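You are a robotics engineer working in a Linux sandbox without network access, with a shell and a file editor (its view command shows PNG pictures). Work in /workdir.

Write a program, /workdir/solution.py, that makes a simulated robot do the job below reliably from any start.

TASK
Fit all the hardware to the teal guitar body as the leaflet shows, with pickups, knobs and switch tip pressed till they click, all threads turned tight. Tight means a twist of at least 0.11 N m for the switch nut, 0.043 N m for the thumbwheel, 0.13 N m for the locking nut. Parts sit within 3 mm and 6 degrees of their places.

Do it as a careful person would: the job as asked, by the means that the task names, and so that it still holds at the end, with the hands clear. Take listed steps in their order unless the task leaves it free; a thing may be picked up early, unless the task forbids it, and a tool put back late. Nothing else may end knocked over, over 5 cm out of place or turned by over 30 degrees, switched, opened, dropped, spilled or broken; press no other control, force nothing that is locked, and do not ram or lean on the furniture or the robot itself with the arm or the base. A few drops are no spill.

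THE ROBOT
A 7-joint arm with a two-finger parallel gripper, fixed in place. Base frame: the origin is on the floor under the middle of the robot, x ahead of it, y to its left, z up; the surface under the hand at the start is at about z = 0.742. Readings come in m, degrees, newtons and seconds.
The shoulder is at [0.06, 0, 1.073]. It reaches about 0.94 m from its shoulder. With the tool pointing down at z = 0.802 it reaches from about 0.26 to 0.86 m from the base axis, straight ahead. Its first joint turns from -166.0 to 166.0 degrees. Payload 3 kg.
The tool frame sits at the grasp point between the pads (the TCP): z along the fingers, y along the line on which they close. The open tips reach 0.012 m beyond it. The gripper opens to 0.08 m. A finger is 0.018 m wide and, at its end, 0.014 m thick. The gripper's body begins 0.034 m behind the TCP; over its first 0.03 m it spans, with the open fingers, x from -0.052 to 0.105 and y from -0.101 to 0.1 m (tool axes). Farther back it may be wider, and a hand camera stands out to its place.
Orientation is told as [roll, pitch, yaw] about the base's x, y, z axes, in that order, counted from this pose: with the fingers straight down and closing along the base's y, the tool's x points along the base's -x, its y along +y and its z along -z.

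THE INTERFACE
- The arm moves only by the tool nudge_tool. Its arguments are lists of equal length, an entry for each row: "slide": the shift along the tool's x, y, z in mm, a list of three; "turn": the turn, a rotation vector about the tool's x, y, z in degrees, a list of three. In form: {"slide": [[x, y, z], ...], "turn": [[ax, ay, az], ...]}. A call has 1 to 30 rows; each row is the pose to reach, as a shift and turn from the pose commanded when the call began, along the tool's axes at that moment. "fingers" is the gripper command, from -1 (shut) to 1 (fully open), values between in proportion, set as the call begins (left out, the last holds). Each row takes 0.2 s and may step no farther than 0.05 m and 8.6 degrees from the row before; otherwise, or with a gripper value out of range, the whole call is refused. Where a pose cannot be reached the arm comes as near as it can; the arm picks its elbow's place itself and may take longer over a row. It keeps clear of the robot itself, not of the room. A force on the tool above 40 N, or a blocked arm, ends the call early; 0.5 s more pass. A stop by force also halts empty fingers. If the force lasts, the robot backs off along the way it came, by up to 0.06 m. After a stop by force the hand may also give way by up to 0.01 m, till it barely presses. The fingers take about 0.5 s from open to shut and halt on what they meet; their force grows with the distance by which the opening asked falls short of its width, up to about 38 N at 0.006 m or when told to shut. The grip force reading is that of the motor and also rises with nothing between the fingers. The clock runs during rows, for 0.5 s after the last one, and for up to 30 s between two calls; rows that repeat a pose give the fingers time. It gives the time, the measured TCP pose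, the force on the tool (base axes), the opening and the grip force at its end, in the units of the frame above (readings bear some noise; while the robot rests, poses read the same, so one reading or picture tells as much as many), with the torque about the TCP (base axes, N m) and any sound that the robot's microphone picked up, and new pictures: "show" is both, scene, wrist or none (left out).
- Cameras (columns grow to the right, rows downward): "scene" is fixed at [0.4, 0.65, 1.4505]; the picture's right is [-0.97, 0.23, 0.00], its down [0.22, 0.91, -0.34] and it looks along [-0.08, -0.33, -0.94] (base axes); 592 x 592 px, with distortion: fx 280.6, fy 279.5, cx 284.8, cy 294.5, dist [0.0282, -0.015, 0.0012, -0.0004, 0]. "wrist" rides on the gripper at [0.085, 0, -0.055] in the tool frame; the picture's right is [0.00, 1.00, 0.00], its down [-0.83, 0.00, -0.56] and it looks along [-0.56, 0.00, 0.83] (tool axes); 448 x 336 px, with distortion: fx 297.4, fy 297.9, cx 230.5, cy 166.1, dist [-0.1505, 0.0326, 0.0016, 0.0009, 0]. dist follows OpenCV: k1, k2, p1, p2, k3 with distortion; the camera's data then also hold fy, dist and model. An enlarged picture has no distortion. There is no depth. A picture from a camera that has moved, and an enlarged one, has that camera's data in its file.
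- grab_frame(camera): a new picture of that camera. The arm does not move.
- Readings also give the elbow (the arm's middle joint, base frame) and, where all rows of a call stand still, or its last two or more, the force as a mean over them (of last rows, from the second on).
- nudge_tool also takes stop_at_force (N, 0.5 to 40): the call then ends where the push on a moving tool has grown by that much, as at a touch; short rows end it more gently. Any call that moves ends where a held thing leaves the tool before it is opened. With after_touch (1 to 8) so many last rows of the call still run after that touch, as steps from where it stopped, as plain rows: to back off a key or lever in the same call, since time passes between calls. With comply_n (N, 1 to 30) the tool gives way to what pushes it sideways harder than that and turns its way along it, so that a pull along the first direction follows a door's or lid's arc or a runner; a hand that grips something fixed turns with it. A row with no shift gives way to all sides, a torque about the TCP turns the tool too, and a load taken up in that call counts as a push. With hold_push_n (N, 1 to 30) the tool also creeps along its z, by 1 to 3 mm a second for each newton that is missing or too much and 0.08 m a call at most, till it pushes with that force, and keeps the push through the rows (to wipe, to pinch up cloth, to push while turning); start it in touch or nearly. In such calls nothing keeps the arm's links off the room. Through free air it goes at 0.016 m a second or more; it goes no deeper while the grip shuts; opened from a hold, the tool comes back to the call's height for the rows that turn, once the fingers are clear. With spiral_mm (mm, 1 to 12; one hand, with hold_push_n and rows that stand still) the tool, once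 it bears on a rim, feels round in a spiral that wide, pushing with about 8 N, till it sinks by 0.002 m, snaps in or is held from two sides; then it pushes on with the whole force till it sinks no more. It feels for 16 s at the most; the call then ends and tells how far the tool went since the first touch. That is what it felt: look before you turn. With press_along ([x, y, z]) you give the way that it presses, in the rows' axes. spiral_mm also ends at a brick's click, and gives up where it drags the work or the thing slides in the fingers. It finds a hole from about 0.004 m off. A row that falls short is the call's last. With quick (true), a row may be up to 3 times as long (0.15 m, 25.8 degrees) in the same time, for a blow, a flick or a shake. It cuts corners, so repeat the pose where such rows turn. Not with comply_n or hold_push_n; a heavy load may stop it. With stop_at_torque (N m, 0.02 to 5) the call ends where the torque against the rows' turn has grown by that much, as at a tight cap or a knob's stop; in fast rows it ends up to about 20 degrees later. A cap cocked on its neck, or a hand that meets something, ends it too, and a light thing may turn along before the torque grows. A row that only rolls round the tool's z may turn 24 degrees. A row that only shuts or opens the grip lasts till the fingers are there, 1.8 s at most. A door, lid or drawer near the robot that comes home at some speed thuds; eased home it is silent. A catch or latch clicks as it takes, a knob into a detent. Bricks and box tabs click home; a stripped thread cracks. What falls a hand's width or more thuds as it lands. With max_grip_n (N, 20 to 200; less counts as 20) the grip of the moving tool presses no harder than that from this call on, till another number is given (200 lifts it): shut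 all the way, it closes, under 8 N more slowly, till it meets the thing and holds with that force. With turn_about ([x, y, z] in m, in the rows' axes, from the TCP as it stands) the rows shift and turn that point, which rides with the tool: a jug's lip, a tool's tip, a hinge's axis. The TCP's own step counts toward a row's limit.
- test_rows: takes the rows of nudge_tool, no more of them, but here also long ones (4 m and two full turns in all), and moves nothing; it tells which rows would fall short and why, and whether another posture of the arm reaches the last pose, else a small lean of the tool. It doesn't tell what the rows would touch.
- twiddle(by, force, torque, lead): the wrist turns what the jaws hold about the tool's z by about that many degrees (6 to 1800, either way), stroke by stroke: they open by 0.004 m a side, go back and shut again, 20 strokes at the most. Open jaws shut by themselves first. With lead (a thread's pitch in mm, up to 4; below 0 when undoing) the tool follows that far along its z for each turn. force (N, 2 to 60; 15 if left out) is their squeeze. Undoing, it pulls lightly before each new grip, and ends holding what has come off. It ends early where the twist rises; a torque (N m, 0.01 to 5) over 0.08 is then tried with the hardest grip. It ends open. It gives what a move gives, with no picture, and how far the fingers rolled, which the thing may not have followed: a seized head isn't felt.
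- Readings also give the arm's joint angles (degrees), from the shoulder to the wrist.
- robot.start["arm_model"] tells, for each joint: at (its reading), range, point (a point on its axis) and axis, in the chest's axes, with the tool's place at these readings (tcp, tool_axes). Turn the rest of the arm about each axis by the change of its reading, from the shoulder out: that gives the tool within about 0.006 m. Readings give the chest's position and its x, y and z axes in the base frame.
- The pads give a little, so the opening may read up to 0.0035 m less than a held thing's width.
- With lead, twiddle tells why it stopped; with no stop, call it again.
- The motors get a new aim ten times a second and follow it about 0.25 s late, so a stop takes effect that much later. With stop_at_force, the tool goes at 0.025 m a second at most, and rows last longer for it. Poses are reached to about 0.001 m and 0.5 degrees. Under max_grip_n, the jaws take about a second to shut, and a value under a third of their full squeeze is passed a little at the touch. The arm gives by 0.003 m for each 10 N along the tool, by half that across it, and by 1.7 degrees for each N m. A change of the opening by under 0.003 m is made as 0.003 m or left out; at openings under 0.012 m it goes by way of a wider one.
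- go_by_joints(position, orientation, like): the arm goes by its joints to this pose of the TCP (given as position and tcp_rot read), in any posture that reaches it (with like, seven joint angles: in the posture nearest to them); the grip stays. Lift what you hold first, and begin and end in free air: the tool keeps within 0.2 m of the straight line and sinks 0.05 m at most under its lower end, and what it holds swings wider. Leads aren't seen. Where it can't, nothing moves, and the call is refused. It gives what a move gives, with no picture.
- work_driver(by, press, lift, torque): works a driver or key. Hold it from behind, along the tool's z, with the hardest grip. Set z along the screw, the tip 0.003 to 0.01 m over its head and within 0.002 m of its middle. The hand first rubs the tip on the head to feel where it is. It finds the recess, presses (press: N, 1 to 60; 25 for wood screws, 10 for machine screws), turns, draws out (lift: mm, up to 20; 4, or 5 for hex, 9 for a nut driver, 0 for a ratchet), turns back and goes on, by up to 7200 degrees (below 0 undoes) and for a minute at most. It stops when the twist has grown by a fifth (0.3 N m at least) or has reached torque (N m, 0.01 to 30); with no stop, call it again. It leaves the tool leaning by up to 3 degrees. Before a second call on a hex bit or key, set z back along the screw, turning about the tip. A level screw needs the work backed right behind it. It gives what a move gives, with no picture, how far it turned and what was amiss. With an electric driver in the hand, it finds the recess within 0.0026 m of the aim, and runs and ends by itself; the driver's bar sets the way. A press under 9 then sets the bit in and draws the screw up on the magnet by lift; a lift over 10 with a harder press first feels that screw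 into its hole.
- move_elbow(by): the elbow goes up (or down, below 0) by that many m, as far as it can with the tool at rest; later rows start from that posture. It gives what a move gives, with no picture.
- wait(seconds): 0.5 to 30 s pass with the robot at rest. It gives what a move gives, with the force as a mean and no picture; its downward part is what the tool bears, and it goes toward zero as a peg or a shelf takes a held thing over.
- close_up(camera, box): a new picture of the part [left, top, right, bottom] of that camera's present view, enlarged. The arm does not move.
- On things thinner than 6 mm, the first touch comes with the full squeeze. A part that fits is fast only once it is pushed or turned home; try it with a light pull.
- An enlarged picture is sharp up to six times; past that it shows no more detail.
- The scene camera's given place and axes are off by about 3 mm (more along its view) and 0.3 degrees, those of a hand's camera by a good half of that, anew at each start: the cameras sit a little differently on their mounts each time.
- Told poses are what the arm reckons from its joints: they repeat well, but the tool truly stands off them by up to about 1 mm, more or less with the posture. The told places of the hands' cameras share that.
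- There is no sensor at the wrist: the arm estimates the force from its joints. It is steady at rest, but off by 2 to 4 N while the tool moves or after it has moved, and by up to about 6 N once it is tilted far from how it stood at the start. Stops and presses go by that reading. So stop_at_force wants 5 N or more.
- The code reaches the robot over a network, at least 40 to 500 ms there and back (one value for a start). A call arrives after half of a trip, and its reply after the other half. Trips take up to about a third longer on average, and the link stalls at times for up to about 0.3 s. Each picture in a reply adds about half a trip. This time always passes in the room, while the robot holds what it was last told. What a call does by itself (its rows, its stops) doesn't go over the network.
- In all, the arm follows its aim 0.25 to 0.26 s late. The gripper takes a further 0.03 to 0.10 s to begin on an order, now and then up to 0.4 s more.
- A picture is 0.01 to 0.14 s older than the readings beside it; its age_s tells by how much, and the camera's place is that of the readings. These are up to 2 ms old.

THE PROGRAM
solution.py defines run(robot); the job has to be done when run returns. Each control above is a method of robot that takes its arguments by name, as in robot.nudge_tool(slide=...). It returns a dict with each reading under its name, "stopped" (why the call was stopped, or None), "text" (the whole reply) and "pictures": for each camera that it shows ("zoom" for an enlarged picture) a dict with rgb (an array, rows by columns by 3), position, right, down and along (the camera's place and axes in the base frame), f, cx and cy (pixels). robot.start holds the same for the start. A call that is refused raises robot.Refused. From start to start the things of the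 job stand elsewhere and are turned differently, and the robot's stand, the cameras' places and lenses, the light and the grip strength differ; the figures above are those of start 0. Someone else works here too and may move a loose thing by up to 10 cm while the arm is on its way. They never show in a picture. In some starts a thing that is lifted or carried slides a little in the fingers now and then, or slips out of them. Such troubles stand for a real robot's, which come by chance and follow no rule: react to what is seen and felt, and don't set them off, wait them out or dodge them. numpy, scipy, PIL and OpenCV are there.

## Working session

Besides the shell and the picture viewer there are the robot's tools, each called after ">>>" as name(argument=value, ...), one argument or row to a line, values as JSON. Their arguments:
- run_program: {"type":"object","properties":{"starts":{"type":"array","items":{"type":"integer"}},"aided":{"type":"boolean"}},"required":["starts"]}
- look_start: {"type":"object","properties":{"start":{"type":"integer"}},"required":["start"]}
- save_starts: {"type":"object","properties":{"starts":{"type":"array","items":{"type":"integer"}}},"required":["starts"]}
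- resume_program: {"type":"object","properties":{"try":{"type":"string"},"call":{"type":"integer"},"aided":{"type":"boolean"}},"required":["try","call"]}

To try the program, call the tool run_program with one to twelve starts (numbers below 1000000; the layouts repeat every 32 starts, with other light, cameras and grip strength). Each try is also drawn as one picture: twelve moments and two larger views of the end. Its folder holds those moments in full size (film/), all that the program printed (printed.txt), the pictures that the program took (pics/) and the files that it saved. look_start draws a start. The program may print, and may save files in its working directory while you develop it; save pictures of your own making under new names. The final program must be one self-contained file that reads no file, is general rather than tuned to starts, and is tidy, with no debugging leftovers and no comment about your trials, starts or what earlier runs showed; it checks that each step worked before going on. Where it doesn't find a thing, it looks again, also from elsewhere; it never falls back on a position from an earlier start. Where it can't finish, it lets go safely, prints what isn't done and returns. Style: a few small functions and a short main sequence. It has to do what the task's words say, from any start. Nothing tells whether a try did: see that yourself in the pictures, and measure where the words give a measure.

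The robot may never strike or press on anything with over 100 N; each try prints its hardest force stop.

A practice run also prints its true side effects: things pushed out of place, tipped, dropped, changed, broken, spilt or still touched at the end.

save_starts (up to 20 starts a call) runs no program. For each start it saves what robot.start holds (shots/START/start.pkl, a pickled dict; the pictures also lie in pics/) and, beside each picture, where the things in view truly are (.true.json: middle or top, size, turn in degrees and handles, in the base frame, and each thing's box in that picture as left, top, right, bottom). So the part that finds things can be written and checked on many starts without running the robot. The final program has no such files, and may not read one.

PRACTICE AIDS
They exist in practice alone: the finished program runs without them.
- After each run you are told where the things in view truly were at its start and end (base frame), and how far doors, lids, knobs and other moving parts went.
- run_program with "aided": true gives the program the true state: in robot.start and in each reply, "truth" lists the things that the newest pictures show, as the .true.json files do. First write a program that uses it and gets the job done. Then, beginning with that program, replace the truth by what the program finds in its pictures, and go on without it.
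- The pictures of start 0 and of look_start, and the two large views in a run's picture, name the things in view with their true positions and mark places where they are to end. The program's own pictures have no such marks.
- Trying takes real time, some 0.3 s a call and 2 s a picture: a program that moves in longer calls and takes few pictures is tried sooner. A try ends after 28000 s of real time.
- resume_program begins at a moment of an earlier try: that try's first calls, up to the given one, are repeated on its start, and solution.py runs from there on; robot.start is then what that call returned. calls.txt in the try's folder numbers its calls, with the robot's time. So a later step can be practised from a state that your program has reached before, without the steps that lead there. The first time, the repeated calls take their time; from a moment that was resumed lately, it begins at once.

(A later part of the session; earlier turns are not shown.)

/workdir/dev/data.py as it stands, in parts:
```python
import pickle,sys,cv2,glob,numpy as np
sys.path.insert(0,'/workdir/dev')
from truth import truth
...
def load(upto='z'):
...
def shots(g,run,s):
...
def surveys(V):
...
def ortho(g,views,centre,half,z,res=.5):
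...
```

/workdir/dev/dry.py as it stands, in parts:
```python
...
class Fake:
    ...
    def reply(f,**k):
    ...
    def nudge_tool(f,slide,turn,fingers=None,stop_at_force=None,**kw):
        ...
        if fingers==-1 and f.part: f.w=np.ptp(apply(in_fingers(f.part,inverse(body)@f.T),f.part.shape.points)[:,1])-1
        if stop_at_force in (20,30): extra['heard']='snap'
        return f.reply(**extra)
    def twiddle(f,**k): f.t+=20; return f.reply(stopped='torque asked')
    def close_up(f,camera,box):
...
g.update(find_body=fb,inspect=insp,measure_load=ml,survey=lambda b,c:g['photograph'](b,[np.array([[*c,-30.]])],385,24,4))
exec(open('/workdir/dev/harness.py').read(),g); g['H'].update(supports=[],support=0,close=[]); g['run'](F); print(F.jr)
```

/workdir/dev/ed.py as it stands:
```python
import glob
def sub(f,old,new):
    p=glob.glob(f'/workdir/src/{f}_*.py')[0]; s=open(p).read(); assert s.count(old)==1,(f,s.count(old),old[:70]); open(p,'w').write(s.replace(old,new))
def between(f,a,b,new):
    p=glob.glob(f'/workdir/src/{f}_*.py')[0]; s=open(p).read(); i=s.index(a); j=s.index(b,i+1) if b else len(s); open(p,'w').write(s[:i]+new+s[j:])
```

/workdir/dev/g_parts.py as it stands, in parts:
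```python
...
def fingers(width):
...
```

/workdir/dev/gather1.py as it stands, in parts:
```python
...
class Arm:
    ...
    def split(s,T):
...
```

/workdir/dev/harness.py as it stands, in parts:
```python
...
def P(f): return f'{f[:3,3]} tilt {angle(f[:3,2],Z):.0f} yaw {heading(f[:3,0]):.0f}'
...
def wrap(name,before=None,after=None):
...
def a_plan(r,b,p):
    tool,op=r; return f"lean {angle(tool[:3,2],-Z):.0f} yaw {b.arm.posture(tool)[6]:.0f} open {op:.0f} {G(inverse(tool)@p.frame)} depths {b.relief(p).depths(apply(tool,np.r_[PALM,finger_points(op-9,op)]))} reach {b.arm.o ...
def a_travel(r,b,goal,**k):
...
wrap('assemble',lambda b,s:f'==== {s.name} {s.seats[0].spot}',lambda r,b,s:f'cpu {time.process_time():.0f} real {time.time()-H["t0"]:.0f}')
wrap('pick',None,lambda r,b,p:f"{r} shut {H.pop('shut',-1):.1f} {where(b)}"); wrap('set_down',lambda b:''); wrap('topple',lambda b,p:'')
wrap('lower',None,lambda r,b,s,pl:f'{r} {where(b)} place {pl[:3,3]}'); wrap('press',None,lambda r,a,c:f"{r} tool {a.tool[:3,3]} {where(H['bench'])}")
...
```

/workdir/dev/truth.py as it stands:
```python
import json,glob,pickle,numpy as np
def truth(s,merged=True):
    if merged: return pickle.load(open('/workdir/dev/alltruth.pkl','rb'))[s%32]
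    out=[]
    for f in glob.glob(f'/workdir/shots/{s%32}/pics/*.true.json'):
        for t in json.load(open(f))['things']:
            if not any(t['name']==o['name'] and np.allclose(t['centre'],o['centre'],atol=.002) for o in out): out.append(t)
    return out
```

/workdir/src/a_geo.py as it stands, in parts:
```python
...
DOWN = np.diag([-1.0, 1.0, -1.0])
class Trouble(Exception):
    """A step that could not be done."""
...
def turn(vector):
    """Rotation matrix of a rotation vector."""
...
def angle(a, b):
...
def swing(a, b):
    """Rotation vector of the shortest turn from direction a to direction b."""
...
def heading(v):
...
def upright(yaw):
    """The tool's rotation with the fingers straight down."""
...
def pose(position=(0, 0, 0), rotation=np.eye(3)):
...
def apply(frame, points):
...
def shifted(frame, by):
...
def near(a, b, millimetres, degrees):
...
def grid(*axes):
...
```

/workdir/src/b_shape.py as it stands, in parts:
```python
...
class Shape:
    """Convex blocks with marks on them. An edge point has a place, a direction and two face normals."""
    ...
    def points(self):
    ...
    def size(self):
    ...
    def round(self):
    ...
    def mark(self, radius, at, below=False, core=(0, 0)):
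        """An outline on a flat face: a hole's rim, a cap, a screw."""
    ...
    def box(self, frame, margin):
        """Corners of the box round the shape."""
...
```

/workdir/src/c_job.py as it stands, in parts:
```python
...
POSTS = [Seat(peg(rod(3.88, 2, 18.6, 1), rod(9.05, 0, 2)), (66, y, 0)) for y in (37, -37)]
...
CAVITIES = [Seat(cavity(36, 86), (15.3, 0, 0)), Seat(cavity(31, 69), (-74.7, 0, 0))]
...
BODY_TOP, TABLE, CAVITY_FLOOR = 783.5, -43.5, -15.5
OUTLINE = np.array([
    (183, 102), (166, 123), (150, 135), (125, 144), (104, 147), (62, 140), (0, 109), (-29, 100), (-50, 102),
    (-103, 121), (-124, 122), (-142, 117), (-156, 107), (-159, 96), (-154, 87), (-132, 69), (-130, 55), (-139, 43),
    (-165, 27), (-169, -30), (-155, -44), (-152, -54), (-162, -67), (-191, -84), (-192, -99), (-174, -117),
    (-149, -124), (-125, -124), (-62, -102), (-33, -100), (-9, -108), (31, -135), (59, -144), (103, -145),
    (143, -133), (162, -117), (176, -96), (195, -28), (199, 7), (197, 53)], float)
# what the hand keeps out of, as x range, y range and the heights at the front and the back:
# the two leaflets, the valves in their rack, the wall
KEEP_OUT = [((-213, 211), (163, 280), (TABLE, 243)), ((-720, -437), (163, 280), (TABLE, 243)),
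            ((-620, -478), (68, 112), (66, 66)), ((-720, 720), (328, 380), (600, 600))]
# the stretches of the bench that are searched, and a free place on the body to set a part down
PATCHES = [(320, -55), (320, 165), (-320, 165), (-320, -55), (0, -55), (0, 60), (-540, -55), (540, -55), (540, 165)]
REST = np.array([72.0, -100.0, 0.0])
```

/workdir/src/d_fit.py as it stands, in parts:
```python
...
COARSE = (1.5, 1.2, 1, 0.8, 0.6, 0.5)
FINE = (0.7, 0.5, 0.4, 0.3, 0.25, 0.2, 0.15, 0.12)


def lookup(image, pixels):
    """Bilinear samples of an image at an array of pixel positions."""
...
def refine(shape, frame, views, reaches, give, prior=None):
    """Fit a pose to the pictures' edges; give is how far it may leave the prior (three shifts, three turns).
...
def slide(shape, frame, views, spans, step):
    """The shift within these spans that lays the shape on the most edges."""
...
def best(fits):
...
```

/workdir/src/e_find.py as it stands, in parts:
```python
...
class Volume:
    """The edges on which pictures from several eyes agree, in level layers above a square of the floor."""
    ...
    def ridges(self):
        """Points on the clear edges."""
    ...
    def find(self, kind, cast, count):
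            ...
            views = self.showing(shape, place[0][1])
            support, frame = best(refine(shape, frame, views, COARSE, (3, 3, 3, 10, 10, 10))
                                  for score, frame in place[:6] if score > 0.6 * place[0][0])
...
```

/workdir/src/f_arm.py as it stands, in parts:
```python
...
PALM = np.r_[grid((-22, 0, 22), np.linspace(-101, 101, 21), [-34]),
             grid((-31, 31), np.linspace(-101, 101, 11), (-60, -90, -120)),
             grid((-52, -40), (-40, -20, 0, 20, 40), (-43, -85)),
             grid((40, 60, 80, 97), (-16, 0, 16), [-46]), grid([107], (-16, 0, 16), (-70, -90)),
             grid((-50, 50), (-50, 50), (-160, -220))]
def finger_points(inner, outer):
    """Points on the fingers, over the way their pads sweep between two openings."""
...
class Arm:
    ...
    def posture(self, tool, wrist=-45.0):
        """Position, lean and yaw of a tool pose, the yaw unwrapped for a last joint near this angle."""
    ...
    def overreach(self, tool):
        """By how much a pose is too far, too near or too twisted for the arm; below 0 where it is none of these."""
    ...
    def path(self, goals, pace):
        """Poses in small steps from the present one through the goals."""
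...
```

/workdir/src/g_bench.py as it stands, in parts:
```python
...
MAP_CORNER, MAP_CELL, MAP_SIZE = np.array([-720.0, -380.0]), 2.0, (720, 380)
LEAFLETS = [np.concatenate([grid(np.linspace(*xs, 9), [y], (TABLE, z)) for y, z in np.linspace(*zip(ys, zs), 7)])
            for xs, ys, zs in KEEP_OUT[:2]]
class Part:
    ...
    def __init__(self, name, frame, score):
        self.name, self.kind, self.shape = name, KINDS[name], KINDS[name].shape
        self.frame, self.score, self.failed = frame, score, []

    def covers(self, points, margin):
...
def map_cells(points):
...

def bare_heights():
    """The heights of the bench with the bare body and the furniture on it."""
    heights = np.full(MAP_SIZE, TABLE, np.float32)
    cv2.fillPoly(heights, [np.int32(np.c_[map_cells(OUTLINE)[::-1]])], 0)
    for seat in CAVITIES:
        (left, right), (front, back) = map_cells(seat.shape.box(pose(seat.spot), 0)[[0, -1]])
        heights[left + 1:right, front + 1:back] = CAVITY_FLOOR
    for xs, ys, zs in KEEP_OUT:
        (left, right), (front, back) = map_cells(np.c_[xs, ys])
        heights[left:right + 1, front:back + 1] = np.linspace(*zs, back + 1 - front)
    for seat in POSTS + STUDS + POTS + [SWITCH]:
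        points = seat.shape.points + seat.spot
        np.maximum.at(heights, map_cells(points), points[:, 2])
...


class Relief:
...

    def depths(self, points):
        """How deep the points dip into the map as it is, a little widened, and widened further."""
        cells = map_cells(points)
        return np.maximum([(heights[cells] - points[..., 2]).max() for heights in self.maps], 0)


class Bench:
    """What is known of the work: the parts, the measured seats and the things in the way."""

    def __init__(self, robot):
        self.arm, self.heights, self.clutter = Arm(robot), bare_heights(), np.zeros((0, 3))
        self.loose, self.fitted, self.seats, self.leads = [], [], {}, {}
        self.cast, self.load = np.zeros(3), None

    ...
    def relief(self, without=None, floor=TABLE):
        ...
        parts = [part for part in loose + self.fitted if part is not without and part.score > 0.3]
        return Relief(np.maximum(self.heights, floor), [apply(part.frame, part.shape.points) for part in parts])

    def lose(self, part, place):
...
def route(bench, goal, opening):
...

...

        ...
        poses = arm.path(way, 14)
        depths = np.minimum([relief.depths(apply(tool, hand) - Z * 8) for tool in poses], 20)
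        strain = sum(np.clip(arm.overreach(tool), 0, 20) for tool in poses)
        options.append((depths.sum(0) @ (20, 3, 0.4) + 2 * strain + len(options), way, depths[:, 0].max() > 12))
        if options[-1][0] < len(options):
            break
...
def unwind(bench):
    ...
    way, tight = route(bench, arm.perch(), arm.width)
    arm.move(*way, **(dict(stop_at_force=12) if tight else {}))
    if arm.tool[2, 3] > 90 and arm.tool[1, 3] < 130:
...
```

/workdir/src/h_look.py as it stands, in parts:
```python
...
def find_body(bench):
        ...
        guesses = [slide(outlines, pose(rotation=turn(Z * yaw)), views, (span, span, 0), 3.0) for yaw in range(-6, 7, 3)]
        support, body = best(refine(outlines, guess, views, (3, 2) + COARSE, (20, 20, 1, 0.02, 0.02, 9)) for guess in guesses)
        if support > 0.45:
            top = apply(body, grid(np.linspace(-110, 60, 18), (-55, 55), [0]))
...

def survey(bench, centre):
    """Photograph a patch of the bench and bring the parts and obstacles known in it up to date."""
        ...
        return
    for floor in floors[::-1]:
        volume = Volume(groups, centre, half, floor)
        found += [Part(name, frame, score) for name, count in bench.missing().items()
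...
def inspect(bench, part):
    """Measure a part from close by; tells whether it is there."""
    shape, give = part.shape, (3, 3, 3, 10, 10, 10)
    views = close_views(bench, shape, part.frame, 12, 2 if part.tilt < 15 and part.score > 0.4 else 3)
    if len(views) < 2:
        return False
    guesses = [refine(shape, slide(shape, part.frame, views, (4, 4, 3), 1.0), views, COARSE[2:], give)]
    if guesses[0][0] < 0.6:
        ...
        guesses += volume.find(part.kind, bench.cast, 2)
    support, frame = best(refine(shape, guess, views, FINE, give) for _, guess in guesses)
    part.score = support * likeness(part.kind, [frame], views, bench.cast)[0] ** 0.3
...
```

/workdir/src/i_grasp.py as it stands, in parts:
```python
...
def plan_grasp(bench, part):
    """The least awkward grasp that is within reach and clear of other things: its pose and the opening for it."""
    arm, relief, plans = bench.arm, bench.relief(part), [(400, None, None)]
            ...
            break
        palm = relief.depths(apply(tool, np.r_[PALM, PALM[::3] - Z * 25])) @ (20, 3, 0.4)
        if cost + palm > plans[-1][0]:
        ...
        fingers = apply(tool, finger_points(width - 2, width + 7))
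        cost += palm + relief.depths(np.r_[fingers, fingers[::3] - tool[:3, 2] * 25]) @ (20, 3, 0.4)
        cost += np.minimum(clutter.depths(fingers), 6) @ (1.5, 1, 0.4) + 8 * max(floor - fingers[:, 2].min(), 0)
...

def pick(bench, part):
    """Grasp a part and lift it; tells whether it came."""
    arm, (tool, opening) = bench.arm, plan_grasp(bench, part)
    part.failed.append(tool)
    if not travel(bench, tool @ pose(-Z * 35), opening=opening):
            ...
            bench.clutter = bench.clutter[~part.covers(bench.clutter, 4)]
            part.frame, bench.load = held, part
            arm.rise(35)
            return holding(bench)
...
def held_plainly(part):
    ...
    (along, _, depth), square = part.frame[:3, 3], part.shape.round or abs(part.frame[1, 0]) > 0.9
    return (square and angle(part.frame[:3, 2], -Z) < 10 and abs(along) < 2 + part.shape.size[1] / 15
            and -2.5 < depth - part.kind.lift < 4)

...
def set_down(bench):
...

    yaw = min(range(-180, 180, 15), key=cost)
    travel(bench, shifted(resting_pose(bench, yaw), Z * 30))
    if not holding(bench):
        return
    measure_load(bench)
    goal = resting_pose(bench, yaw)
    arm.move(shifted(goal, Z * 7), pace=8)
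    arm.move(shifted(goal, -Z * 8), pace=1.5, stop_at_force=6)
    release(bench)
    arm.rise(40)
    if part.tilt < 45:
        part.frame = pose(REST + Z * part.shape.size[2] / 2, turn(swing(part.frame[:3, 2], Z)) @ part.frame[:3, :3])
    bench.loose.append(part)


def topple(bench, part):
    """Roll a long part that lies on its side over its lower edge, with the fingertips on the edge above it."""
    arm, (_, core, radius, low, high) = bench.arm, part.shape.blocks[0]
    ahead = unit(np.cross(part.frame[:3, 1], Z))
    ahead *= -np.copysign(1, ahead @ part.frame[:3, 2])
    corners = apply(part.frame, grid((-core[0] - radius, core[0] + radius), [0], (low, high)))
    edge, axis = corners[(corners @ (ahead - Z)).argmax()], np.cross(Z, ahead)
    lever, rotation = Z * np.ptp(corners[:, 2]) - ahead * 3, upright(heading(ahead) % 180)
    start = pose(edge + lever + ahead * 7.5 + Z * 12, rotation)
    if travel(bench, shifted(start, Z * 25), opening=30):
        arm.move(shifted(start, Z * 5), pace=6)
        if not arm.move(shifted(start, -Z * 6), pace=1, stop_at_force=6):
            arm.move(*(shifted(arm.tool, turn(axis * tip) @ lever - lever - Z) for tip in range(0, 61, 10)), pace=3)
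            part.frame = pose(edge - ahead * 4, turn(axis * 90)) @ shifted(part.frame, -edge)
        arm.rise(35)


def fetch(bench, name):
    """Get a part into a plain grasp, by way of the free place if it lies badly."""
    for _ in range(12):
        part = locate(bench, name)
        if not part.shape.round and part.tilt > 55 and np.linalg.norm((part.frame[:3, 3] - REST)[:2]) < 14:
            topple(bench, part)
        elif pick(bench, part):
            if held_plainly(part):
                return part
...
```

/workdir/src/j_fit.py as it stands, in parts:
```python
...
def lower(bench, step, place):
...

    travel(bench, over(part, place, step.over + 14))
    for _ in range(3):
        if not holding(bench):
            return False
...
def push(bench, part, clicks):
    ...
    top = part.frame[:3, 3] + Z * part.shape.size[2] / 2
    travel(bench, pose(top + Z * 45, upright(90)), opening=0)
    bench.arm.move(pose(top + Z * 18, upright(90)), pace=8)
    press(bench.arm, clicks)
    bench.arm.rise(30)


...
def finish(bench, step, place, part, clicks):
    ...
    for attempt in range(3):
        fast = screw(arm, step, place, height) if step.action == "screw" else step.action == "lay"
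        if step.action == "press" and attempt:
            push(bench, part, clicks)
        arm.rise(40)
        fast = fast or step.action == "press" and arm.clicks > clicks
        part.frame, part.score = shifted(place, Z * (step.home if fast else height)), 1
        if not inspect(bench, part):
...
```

```bash
cd /workdir/dev; cat > /tmp/p2.py <<'E'
import sys; sys.path.insert(0,'/workdir/dev')
from ed import *
sub('c','''# the stretches''','''BOARD, BOARD_SPOTS = Shape(3.0).mark(1, (0, 0, 0), core=(69, 151)), [(289, 0, -35.5), (-291, 0, -35.5)]
# the stretches''')
sub('g','''        self.frame, self.score, self.failed = frame, score, []
''','''        self.frame, self.score, self.failed, self.cocked = frame, score, [], False
''')
sub('g','''        self.loose, self.fitted, self.seats, self.leads = [], [], {}, {}
''','''        self.loose, self.fitted, self.seats, self.leads, self.boards = [], [], {}, {}, {}
''')
sub('g','''        return Relief(np.maximum(self.heights, floor), [apply(part.frame, part.shape.points) for part in parts])
''','''        clouds = [apply(part.frame, part.shape.points) for part in parts] + list(self.boards.values())
        return Relief(np.maximum(self.heights, floor), clouds)
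''')
sub('g','''    def depths(self, points):
        """How deep the points dip into the map as it is, a little widened, and widened further."""
        cells = map_cells(points)
        return np.maximum([(heights[cells] - points[..., 2]).max() for heights in self.maps], 0)
''','''    def depths(self, points):
        """How deep the points dip into the map as it is, a little widened, and widened further."""
        cells = map_cells(points)
        return np.maximum([(heights[cells] - points[..., 2]).max() for heights in self.maps], 0)

    def risk(self, points):
        return self.depths(points) @ (20, 3, 0.4)
''')
sub('h','''def survey(bench, centre):''','''def map_boards(bench, views, centre):
    """Note where the boards that the parts are laid out on lie, if they reach well into this patch."""
    for spot in BOARD_SPOTS:
        if np.abs(spot[:2] - centre).max() < 100:
            guesses = [slide(BOARD, pose(spot, turn(Z * yaw)), views, (40, 40, 0), 2.5) for yaw in range(-9, 10, 3)]
            support, frame = best(refine(BOARD, guess, views, (3, 2) + COARSE, FLAT) for guess in guesses)
            if support > 0.4:
                bench.boards[spot] = apply(frame, grid(np.linspace(-69, 69, 100), np.linspace(-151, 151, 220), [0]))


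def survey(bench, centre):''')
sub('d','''FINE = (0.7, 0.5, 0.4, 0.3, 0.25, 0.2, 0.15, 0.12)
''','''FINE = (0.7, 0.5, 0.4, 0.3, 0.25, 0.2, 0.15, 0.12)
# how far a fit may leave its guess, as three shifts and three turns
FLAT, FREE = (20, 20, 1, 0.02, 0.02, 9), (3, 3, 3, 10, 10, 10)
''')
sub('h',"(3, 2) + COARSE, (20, 20, 1, 0.02, 0.02, 9)) for guess in guesses)\n        if support > 0.45","(3, 2) + COARSE, FLAT) for guess in guesses)\n        if support > 0.45")
sub('e',"COARSE, (3, 3, 3, 10, 10, 10))","COARSE, FREE)")
sub('h',"    shape, give = part.shape, (3, 3, 3, 10, 10, 10)\n","    shape = part.shape\n")
sub('h',"COARSE[2:], give)]","COARSE[2:], FREE)]")
sub('h',"views, FINE, give) for","views, FINE, FREE) for")
sub('h','''    for floor in floors[::-1]:
''','''    map_boards(bench, sum(groups, []), centre)
    for floor in floors[::-1]:
''')
E
python3 /tmp/p2.py; ls ../runs; cat > t22.py <<'E'
from data import *
import time,types
g=load(); globals().update(g)
r0=g['refine']
def rf(*a,**k):
    r=r0(*a,**k); L.append((round(r[0],2),r[1][:3,3].round(1).tolist(),round(heading(r[1][:3,0]),1))); return r
g['refine']=rf
for d in sorted(glob.glob('/workdir/runs/01[6-7]_start*/shots.pkl')):
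    run,s=d.split('/')[3].split('_start')
    o,V=shots(g,run,s)
    for n,c,G in surveys(V)[:4]:
        L=[]; b=types.SimpleNamespace(boards={}); t=time.time(); map_boards(b,sum(G,[]),c)
        if L: print(run,s,c,max(L),f'{time.time()-t:.1f}s')
E
python3 t22.py
```

```text
003_start1
004_start0
005_start0
006_start0
007_start4
008_start0
008_start1
008_start2
008_start3
008_start4
008_start5
009_start0
009_start32
010_start0
010_start32
010_start64
010_start96
011_start0
012_start0
013_start0
014_start0
014_start128
014_start32
014_start64
014_start96
015_start1
015_start12
015_start14
015_start2
015_start21
015_start25
015_start27
015_start28
015_start30
015_start32
015_start5
015_start7
016_start0
016_start1
016_start13
016_start14
016_start2
016_start23
016_start30
016_start33
016_start4
016_start5
016_start6
016_start9
017_start1
017_start12
017_start21
017_start23
017_start30
017_start7
018_start7
019_start30
016 0 [320. -55.] (0.56, [288.6, -1.4, -37.3], np.float64(0.0)) 2.4s
016 0 [-320.  -55.] (0.63, [-290.3, 1.3, -37.2], np.float64(0.0)) 2.1s
016 1 [320. -55.] (0.54, [289.2, 0.1, -35.7], np.float64(-0.0)) 2.1s
016 1 [-320.  -55.] (0.38, [-308.2, 39.1, -35.8], np.float64(-1.1)) 2.1s
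016 13 [320. -55.] (0.59, [288.9, -0.4, -37.2], np.float64(0.0)) 2.3s
016 13 [-320.  -55.] (0.64, [-290.7, 0.5, -37.1], np.float64(0.0)) 2.2s
016 14 [320. -55.] (0.58, [289.1, 0.3, -36.8], np.float64(-0.0)) 2.2s
016 14 [-320.  -55.] (0.59, [-320.9, 1.6, -36.6], np.float64(4.2)) 2.1s
016 2 [320. -55.] (0.6, [288.6, 0.7, -36.6], np.float64(-0.0)) 2.3s
016 2 [-320.  -55.] (0.58, [-290.7, -0.5, -36.4], np.float64(0.0)) 2.2s
016 23 [320. -55.] (0.6, [289.0, -0.4, -37.2], np.float64(-0.0)) 2.2s
016 23 [-320.  -55.] (0.63, [-308.7, 12.1, -36.8], np.float64(-1.4)) 2.2s
016 30 [320. -55.] (0.51, [289.3, -0.3, -36.9], np.float64(-0.0)) 2.2s
016 30 [-320.  -55.] (0.63, [-290.6, -0.0, -37.1], np.float64(0.0)) 2.1s
016 33 [320. -55.] (0.59, [289.2, -0.0, -36.9], np.float64(-0.0)) 2.1s
016 33 [-320.  -55.] (0.41, [-308.8, 37.2, -37.5], np.float64(-1.1)) 2.1s
016 4 [320. -55.] (0.57, [288.7, -0.5, -36.5], np.float64(-0.0)) 2.2s
016 4 [-320.  -55.] (0.63, [-290.8, 0.0, -36.7], np.float64(-0.0)) 2.1s
016 5 [320. -55.] (0.57, [289.1, -0.3, -36.4], np.float64(0.0)) 2.2s
016 5 [-320.  -55.] (0.61, [-291.5, -1.0, -36.5], np.float64(0.0)) 2.3s
016 6 [320. -55.] (0.58, [289.2, -1.0, -36.5], np.float64(-0.0)) 2.2s
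016 6 [-320.  -55.] (0.62, [-321.7, 5.0, -36.9], np.float64(4.0)) 2.2s
016 9 [320. -55.] (0.58, [288.9, -1.8, -35.2], np.float64(-0.0)) 2.3s
016 9 [-320.  -55.] (0.37, [-318.8, 26.1, -35.9], np.float64(-6.3)) 2.3s
017 1 [320. -55.] (0.54, [289.1, 0.1, -35.7], np.float64(-0.0)) 2.2s
017 1 [-320.  -55.] (0.37, [-308.3, 38.7, -35.8], np.float64(-1.1)) 2.1s
017 12 [320. -55.] (0.61, [289.0, 0.8, -37.6], np.float64(-0.0)) 2.2s
017 12 [-320.  -55.] (0.62, [-297.4, -12.3, -37.3], np.float64(1.8)) 2.3s
017 21 [320. -55.] (0.64, [289.3, -0.8, -36.4], np.float64(0.0)) 2.2s
017 21 [-320.  -55.] (0.62, [-291.3, -0.2, -36.1], np.float64(0.0)) 2.2s
017 23 [320. -55.] (0.61, [289.0, -0.4, -37.0], np.float64(-0.0)) 2.2s
017 23 [-320.  -55.] (0.64, [-308.8, 11.9, -36.7], np.float64(-1.4)) 2.1s
017 30 [320. -55.] (0.51, [289.4, -0.4, -36.9], np.float64(-0.0)) 2.2s
017 30 [-320.  -55.] (0.63, [-290.7, -0.1, -37.2], np.float64(0.0)) 2.1s
017 7 [320. -55.] (0.64, [288.8, -0.8, -37.6], np.float64(-0.0)) 2.3s
017 7 [-320.  -55.] (0.61, [-317.3, -25.0, -36.3], np.float64(0.6)) 2.2s
```

```bash
cd /workdir/dev; cat > t23.py <<'E'
from data import *
import time,types
g=load(); globals().update(g)
ims=[]
for s in (1,9,14):
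    o,V=shots(g,'016',s); S=surveys(V); n,c,G=S[3]
    b=types.SimpleNamespace(boards={}); vs=sum(G,[])
    guesses = [slide(BOARD, pose(BOARD_SPOTS[1], turn(Z * yaw)), vs, (60, 60, 0), 2.5) for yaw in range(-15, 16, 3)]
    sup, fr = best(refine(BOARD, guess, vs, (3, 2) + COARSE, FLAT) for guess in guesses); print(sup,fr[:3,3],heading(fr[:3,0]))
    I=ortho(g,S[2][2][1]+G[1],(-320,30),230,-35.5,.8)
    for p in apply(fr,BOARD.points): cv2.circle(I,(int((p[0]+320+230)/.8),int((30+230-p[1])/.8)),1,(0,0,255),-1)
    ims.append(I)
cv2.imwrite('/workdir/v/a.png',np.hstack(ims))
E
python3 t23.py
```

```text
0.47865205823423707 [-307.75   66.61  -36.41] -1.0796012436569828
0.44658654261993214 [-314.44   65.44  -35.54] -6.297086901796889
0.5903755554984013 [-320.9     1.57  -36.61] 4.161277282980966
```

View /workdir/v/a.png

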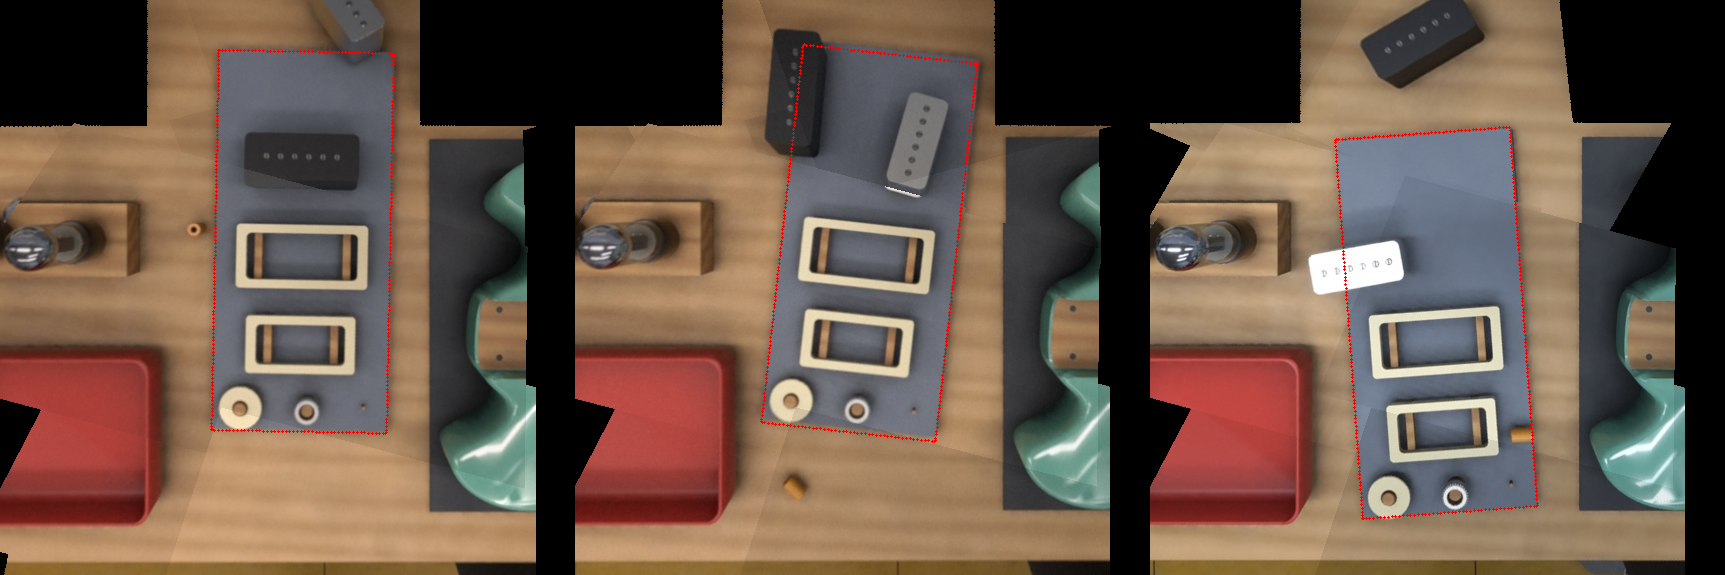

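```bash
cd /workdir/dev; cat > t24.py <<'E'
from data import *
g=load(); globals().update(g)
for s in (1,14):
    o,V=shots(g,'016',s); S=surveys(V); n,c,G=S[3]
    R=Volume(G,c,160,TABLE).ridges()
    for name,xs,ys in (('tray wall',(-445,-405),(-140,-40)),('rack end',(-455,-425),(55,95)),('mat',(-215,-195),(-140,100))):
        m=(R[:,0]>xs[0])&(R[:,0]<xs[1])&(R[:,1]>ys[0])&(R[:,1]<ys[1])
        print(s,name,collections.Counter((int(round(x/2)*2),int(z)) for x,y,z in R[m]).most_common(7))
    for name,xs,ys in (('tray y',(-475,-445),(-180,10)),('rack y',(-470,-445),(20,130)),('mat y',(-200,-165),(-165,-135))):
        m=(R[:,0]>xs[0])&(R[:,0]<xs[1])&(R[:,1]>ys[0])&(R[:,1]<ys[1])
        print(s,name,collections.Counter((int(round(y/2)*2),int(z)) for x,y,z in R[m]).most_common(7))
E
python3 t24.py
```

```text
1 tray wall [((-424, -16), 85), ((-422, -11), 77), ((-422, -13), 76), ((-418, -41), 61), ((-420, -41), 27), ((-420, -36), 23), ((-420, -8), 21)]
1 rack end [((-442, -21), 36), ((-438, -38), 32), ((-444, -23), 31), ((-440, -18), 23), ((-438, -16), 19), ((-442, -18), 18), ((-454, -13), 11)]
1 mat [((-204, -43), 319), ((-206, -41), 191), ((-208, -38), 109), ((-208, -41), 54), ((-198, -1), 7), ((-196, -1), 7), ((-198, -33), 5)]
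1 tray y [((-136, -36), 40), ((-24, -31), 31), ((-138, -38), 24), ((-18, -13), 24), ((-142, -13), 23), ((-22, -11), 21), ((-20, -13), 21)]
1 rack y [((42, -18), 19), ((42, -21), 19), ((56, -18), 7), ((58, -21), 7), ((64, -26), 7), ((52, -13), 7), ((62, -23), 6)]
1 mat y [((-156, -43), 27), ((-154, -43), 27), ((-152, -41), 27), ((-152, -38), 10), ((-162, -1), 7), ((-160, 1), 5)]
14 tray wall [((-424, -16), 79), ((-422, -13), 79), ((-418, -41), 73), ((-422, -16), 72), ((-420, -11), 70), ((-424, -18), 42), ((-418, -38), 27)]
14 rack end [((-442, -23), 31), ((-442, -21), 31), ((-444, -26), 29), ((-440, -18), 27), ((-438, -38), 26), ((-438, -41), 24), ((-436, -33), 21)]
14 mat [((-204, -43), 191), ((-208, -41), 140), ((-206, -43), 106), ((-206, -41), 85), ((-198, -1), 7), ((-196, -1), 6), ((-198, -36), 3)]
14 tray y [((-136, -38), 33), ((-142, -16), 23), ((-26, -36), 23), ((-24, -33), 23), ((-24, -31), 23), ((-18, -16), 23), ((-142, -13), 22)]
14 rack y [((42, -21), 35), ((40, -41), 8), ((52, -16), 8), ((56, -18), 7), ((58, -21), 7), ((44, -23), 6), ((56, -21), 6)]
14 mat y [((-156, -43), 27), ((-154, -43), 27), ((-152, -41), 27), ((-162, -1), 6), ((-160, -1), 6)]
```

```bash
cd /workdir/dev; cat > /tmp/p3.py <<'E'
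import sys; sys.path.insert(0,'/workdir/dev')
from ed import *
between('c','# what the hand keeps out of','# the stretches','''# what the hand keeps out of, as x range, y range and the heights at the front and the back:
# the two leaflets, the valves and their rack, the tray's rim, the mat, the wall
KEEP_OUT = [((-213, 211), (163, 280), (TABLE, 243)), ((-720, -437), (163, 280), (TABLE, 243)),
            ((-620, -478), (68, 112), (66, 66)), ((-620, -438), (41, 110), (-19, -19)),
            ((-427, -419), (-143, -17), (-12, -12)), ((-206, 206), (-153, 153), (-41, -41)),
            ((-720, 720), (328, 380), (600, 600))]
# the outline of the two boards that the parts are laid out on, and roughly where they lie
BOARD, BOARD_SPOTS = Shape(3.0).mark(1, (0, 0, 0), core=(69, 151)), [(290, 0, -36.5), (-290, 0, -36.5)]
''')
between('g','def bare_heights','    for seat in POSTS','''def bare_heights():
    """The heights of the bench with the bare body and the furniture on it."""
    heights = np.full(MAP_SIZE, TABLE, np.float32)
    for xs, ys, zs in KEEP_OUT:
        (left, right), (front, back) = map_cells(np.c_[xs, ys])
        area = heights[left:right + 1, front:back + 1]
        np.maximum(area, np.linspace(*zs, back + 1 - front), out=area)
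    cv2.fillPoly(heights, [np.int32(np.c_[map_cells(OUTLINE)[::-1]])], 0)
    for seat in CAVITIES:
        (left, right), (front, back) = map_cells(seat.shape.box(pose(seat.spot), 0)[[0, -1]])
        heights[left + 1:right, front + 1:back] = CAVITY_FLOOR
''')
between('h','def map_boards','def survey','''def map_boards(bench, views, centre):
    """Note where a board lies, if it reaches well into this patch."""
    for spot in BOARD_SPOTS:
        if np.abs(spot[:2] - centre).max() < 100:
            guesses = [slide(BOARD, pose(spot, turn(Z * yaw)), views, (60, 90, 0), 4.0) for yaw in range(-12, 13, 3)]
            support, frame = best(refine(BOARD, guess, views, (4, 3, 2) + COARSE, FLAT) for guess in guesses)
            if support > 0.38:
                frame[2, 3] = spot[2]
                bench.boards[spot] = apply(frame, grid(np.arange(-69, 70, 1.4), np.arange(-151, 152, 1.4), [0]))


''')
sub('g','''        return self.depths(points) @ (20, 3, 0.4)
''','''        return self.depths(points) @ CAUTION
''')
sub('g','''LEAFLETS = [''','''CAUTION = (20, 3, 0.4)  # the cost of each millimetre that the hand dips into a thing, and into two margins round it
LEAFLETS = [''')
sub('g',"depths.sum(0) @ (20, 3, 0.4)","depths.sum(0) @ CAUTION")
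sub('i',"relief.depths(apply(tool, np.r_[PALM, PALM[::3] - Z * 25])) @ (20, 3, 0.4)","relief.risk(apply(tool, np.r_[PALM, PALM[::3] - Z * 25]))")
sub('i',"relief.depths(np.r_[fingers, fingers[::3] - tool[:3, 2] * 25]) @ (20, 3, 0.4)","relief.risk(np.r_[fingers, fingers[::3] - tool[:3, 2] * 25])")
sub('i','''"""The least awkward grasp that is within reach and clear of other things: its pose and the opening for it."""''','''"""The least awkward grasp that is within reach and clear of other things: its cost, pose and opening."""''')
sub('i','''def pick(bench, part):
    """Grasp a part and lift it; tells whether it came."""
    arm, (tool, opening) = bench.arm, plan_grasp(bench, part)
''','''def pick(bench, part, tool, opening):
    """Grasp a part and lift it; tells whether it came."""
    arm = bench.arm
''')
sub('i','''            part.frame, bench.load = held, part
''','''            part.cocked = not near(arm.tool @ held, part.frame, np.inf, 7)
            part.frame, bench.load = held, part
''')
sub('i','''    return (square and angle(part.frame[:3, 2], -Z) < 10 and abs(along) < 2 + part.shape.size[1] / 15
            and -2.5 < depth - part.kind.lift < 4)''','''    return (square and not part.cocked and angle(part.frame[:3, 2], -Z) < 10
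            and abs(along) < 2 + part.shape.size[1] / 15 and -2.5 < depth - part.kind.lift < 4)''')
between('i','    yaw = min(range(-180, 180, 15), key=cost)','def topple','''    yaw = min(range(-180, 180, 15), key=cost)
    arrived = travel(bench, shifted(resting_pose(bench, yaw), Z * 30))
    if not holding(bench):
        return
    if arrived:
        measure_load(bench)
        arm.move(shifted(resting_pose(bench, yaw), Z * 7), pace=8)
    arm.move(shifted(arm.tool, -Z * (15 if arrived else arm.tool[2, 3] - TABLE)), pace=1.5, stop_at_force=6)
    release(bench)
    arm.rise(40)
    if arrived and part.tilt < 45:
        part.frame = pose(REST + Z * part.shape.size[2] / 2, turn(swing(part.frame[:3, 2], Z)) @ part.frame[:3, :3])
    bench.loose.append(part)


def touch_down(bench, tool, opening):
    """Come down on something with the fingertips, expecting it at this pose; tells whether it was felt."""
    return (travel(bench, shifted(tool, Z * 25), opening=opening)
            and bench.arm.move(shifted(tool, Z * 5), pace=6, stop_at_force=9)
            and not bench.arm.move(shifted(tool, -Z * 6), pace=1, stop_at_force=6))


def drag(bench, part):
    """Draw a part toward open ground with the tip of one wide-open finger on its top."""
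    arm, relief, hand = bench.arm, bench.relief(part), np.r_[PALM, finger_points(80, 80)]
    cloud = apply(part.frame, part.shape.points)
    top = np.r_[part.frame[:2, 3], cloud[:, 2].max()]
    ground = REST if part.lowest > CAVITY_FLOOR else np.array([np.copysign(320, top[0]), 60, 0])

    def swept(points, pull):
        return np.concatenate([points + pull * share for share in (0, 0.25, 0.5, 0.75, 1)])

    def hindrance(pull):
        return relief.depths(swept(cloud + Z * 2, pull)[len(cloud):])[0] * 3 + np.linalg.norm((top + pull - ground)[:2])

    def awkwardness(tool):
        points = apply(tool, hand)
        return (relief.risk(np.r_[swept(points, pull), points + Z * 25]) + angle(tool[:3, 2], -Z)
                + 5 * max(arm.overreach(tool) + 15, 0))

    pull, tools = min((turn(Z * yaw) @ X * 45 for yaw in range(0, 360, 15)), key=hindrance), []
    for yaw, pitch, roll, side in grid(range(0, 360, 15), range(-40, 41, 8), (0, 8, 16), (-1, 1)):
        rotation = upright(yaw) @ turn(Y * pitch) @ turn(X * roll * side)
        tip = np.array([0, 47 * side, 12]) + (8, 6, 0) * np.sign(-rotation[2].round(2))
        tools.append(pose(top - rotation @ tip, rotation))
    if touch_down(bench, min(tools, key=awkwardness), 80):
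        start = arm.tool
        arm.move(shifted(start, -Z * 2.5), shifted(start, pull - Z * 2.5), pace=4, stop_at_force=20)
        part.frame, part.failed = shifted(part.frame, (arm.tool - start)[:3, 3] * (1, 1, 0)), []
    arm.rise(30)


''')
between('i','''    start = pose(edge + lever''',None,'''    if touch_down(bench, pose(edge + lever + ahead * 7.5 + Z * 12, rotation), 30):
        arm.move(*(shifted(arm.tool, turn(axis * tip) @ lever - lever - Z) for tip in range(0, 61, 10)), pace=3)
        part.frame = pose(edge - ahead * 4, turn(axis * 90)) @ shifted(part.frame, -edge)
    arm.rise(35)


def fetch(bench, name):
    """Get a part into a plain grasp, by way of open ground and the free place if it lies badly."""
    patience = 150
    for _ in range(14):
        part = locate(bench, name)
        if not part.shape.round and part.tilt > 55 and np.linalg.norm((part.frame[:3, 3] - REST)[:2]) < 14:
            topple(bench, part)
            continue
        cost, tool, opening = plan_grasp(bench, part)
        if tool is None or cost + 30 * len(part.failed) > patience:
            drag(bench, part)
            patience += 40
        elif pick(bench, part, tool, opening):
            if held_plainly(part):
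                return part
            set_down(bench)
    raise Trouble("it could not be picked up")
''')
sub('j','''    travel(bench, over(part, place, step.over + 14))
    for _ in range(3):
        if not holding(bench):''','''    arrived = travel(bench, over(part, place, step.over + 14))
    for _ in range(3):
        if not holding(bench) or not arrived:''')
sub('j','''    travel(bench, pose(top + Z * 45, upright(90)), opening=0)
    bench.arm.move(pose(top + Z * 18, upright(90)), pace=8)
    press(bench.arm, clicks)
    bench.arm.rise(30)
''','''    if touch_down(bench, pose(top + Z * 12, upright(90)), 0):
        press(bench.arm, clicks)
''')
sub('j','''        fast = screw(arm, step, place, height) if step.action == "screw" else step.action == "lay"
        if step.action == "press" and attempt:
            push(bench, part, clicks)
        arm.rise(40)
        fast = fast or step.action == "press" and arm.clicks > clicks
''','''        if step.action == "screw":
            fast = screw(arm, step, place, height) or height < step.home + 1
        else:
            if attempt:
                push(bench, part, clicks)
            fast = step.action == "lay" or arm.clicks > clicks
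        arm.rise(40)
''')
E
python3 /tmp/p3.py
python3 - <<'E'
p='/workdir/dev/harness.py'; s=open(p).read()
s=s.replace("""    tool,op=r; return f"lean""","""    c,tool,op=r
    if tool is None: return 'none'
    return f"cost {c:.0f} lean""")
s=s.replace("wrap('pick',None,lambda r,b,p:","wrap('drag',lambda b,p:P(p.frame),lambda r,b,p:P(p.frame)); wrap('touch_down',lambda b,t,o:f'{t[:3,3]} lean {angle(t[:3,2],-Z):.0f} yaw {b.arm.posture(t)[6]:.0f} depths {b.relief().depths(apply(t,PALM))} reach {b.arm.overreach(t):.0f}',lambda r,*a:r)\nwrap('pick',None,lambda r,b,p,*a:")
open(p,'w').write(s)
p='/workdir/dev/dry.py'; s=open(p).read()
s=s.replace("    def twiddle","    def go_by_joints(f,position,orientation,like): f.T=pose(np.array(position)*1000,Rotation.from_euler('xyz',orientation,degrees=True).as_matrix()@DOWN); f.j=like[6]; return f.reply()\n    def twiddle")
s=s.replace("        if stop_at_force in (20,30): extra","        if stop_at_force==6: extra['stopped']='changed by'\n        if stop_at_force in (20,30): extra")
open(p,'w').write(s)
E
python3 t22.py | grep -- -320; for s in 5 30 21; do python3 dry.py $s; grep -A3 -E "drag|TROUBLE|Traceback|Error" /tmp/dry/log.txt | cut -c1-200 | head -20; done
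```

```text
016 0 [-320.  -55.] (0.63, [-290.3, 1.3, -37.2], np.float64(0.0)) 3.7s
016 1 [-320.  -55.] (0.58, [-307.7, 68.1, -35.7], np.float64(-1.1)) 3.5s
016 13 [-320.  -55.] (0.64, [-290.7, 0.5, -37.1], np.float64(0.0)) 3.8s
016 14 [-320.  -55.] (0.59, [-320.9, 1.6, -36.6], np.float64(4.2)) 3.6s
016 2 [-320.  -55.] (0.58, [-290.7, -0.5, -36.4], np.float64(0.0)) 3.5s
016 23 [-320.  -55.] (0.63, [-308.7, 12.1, -36.8], np.float64(-1.4)) 3.4s
016 30 [-320.  -55.] (0.63, [-290.6, -0.0, -37.1], np.float64(0.0)) 3.4s
016 33 [-320.  -55.] (0.6, [-308.3, 66.9, -37.5], np.float64(-1.0)) 3.5s
016 4 [-320.  -55.] (0.63, [-290.8, 0.0, -36.7], np.float64(-0.0)) 3.6s
016 5 [-320.  -55.] (0.61, [-291.5, -1.0, -36.5], np.float64(0.0)) 3.7s
016 6 [-320.  -55.] (0.62, [-321.6, 4.5, -37.1], np.float64(4.0)) 3.9s
016 9 [-320.  -55.] (0.56, [-314.0, 69.3, -35.6], np.float64(-6.3)) 3.7s
017 1 [-320.  -55.] (0.57, [-307.8, 68.0, -35.7], np.float64(-1.1)) 3.5s
017 12 [-320.  -55.] (0.63, [-297.4, -12.3, -37.3], np.float64(1.8)) 3.7s
017 21 [-320.  -55.] (0.62, [-291.3, -0.2, -36.1], np.float64(0.0)) 3.6s
017 23 [-320.  -55.] (0.64, [-308.8, 11.9, -36.7], np.float64(-1.4)) 3.7s
017 30 [-320.  -55.] (0.63, [-290.7, -0.1, -37.2], np.float64(0.0)) 3.6s
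017 7 [-320.  -55.] (0.61, [-317.3, -25.0, -36.3], np.float64(0.6)) 3.7s
All the hardware is fitted.
real 52 cpu 52 robot 1217 calls 653
[np.float64(-207.088721670584), np.float64(136.1627412073879)]
   320  144   drag [247.4 267.6 -39. ] tilt 0 yaw 83
   320  144    touch_down [246.9 220.6 -19.6] lean 32 yaw 180 depths [  0.    0.  602.4] reach -26
   332  148     stop touch at [246.9 220.6 -25.6]
   332  148    touch_down -> True
--
   337  150   drag -> [259.  224.2 -39. ] tilt 0 yaw 83
   346  155   inspect -> spacer True score 1.00 [] [259.  224.2 -39. ] tilt 0 yaw 83 [no truth]
   346  155   plan_grasp -> cost 65 lean 40 yaw -60 open 22 [-3.   0.  10.2] axis [  0. -40.   0.] depths [ 0.1  4.8 19.7] reach -30
   355  160   pick -> True shut 14.0 w 14.0 part at [259.  224.2  -4. ] tilt 0 yaw 83
All the hardware is fitted.
real 24 cpu 25 robot 1225 calls 672
[np.float64(-197.7919820724787), np.float64(133.0088460729033)]
   300  144   drag [272.3 295.  -39. ] tilt 0 yaw 25
   300  144    touch_down [319.3 295.4 -19.6] lean 32 yaw 90 depths [  0.    0.  233.8] reach -6
   312  148     stop touch at [319.3 295.4 -25.6]
   312  148    touch_down -> True
--
   316  150   drag -> [283.9 251.5 -39. ] tilt 0 yaw 25
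   329  155   inspect -> spacer True score 1.00 [] [283.9 251.5 -39. ] tilt 0 yaw 25 [no truth]
   329  155   plan_grasp -> cost 41 lean 48 yaw -50 open 22 [-6.  0.  9.] axis [ -0. -48.   0.] depths [0. 0. 0.] reach -22
   343  161   pick -> True shut 14.0 w 14.0 part at [283.9 251.5  -4. ] tilt 0 yaw 25
All the hardware is fitted.
real 15 cpu 15 robot 1111 calls 602
[np.float64(-200.40879168971145), np.float64(110.23970251203811)]
   633  313   drag [-285.   226.3  -31. ] tilt 0 yaw -93
   633  313    touch_down [-332.5  207.1    2.2] lean 41 yaw 288 depths [ 0.   0.  10.2] reach -5
   649  317     stop touch at [-332.5  207.1   -3.8]
   649  317    touch_down -> True
--
   653  319   drag -> [-296.6  182.8  -31. ] tilt 0 yaw -93
   663  323   inspect -> bridge pickup True score 1.00 [] [-296.6  182.8  -31. ] tilt 0 yaw -93 [no truth]
   663  323   plan_grasp -> cost 61 lean 18 yaw 176 open 43 [ 0.   1.5 17. ] axis [-8.8 16.1  0. ] depths [ 1.4  6.4 21.2] reach 0
   672  328   pick -> True shut 34.0 w 34.0 part at [-296.5  184.3    4.2] tilt 9 yaw -95
```

```bash
cd /workdir/dev; cat > /tmp/p4.py <<'E'
import sys; sys.path.insert(0,'/workdir/dev')
from ed import *
sub('g','''        depths = np.minimum([relief.depths(apply(tool, hand) - Z * 8) for tool in poses], 20)
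        strain = sum(np.clip(arm.overreach(tool), 0, 20) for tool in poses)
        options.append((depths.sum(0) @ CAUTION + 2 * strain + len(options), way, depths[:, 0].max() > 12))
''','''        depths = np.array([relief.depths(apply(tool, hand) - Z * 8) for tool in poses])
        strain = sum(np.clip(arm.overreach(tool), 0, 20) for tool in poses)
        cost = np.minimum(depths, 20).sum(0) @ CAUTION + 2 * strain + len(options)
        options.append((cost, way, (depths > (12, 60, 60)).any()))
''')
sub('g','''        arm.move(*way, **(dict''','''        arm.move(*way, **(dict''') if False else None
E
python3 /tmp/p4.py; python3 dry.py 12 && python3 build.py
```

```text
All the hardware is fitted.
real 119 cpu 119 robot 1311 calls 734
[np.float64(-221.62211861942438), np.float64(100.00000000000014)]
1653 lines
```

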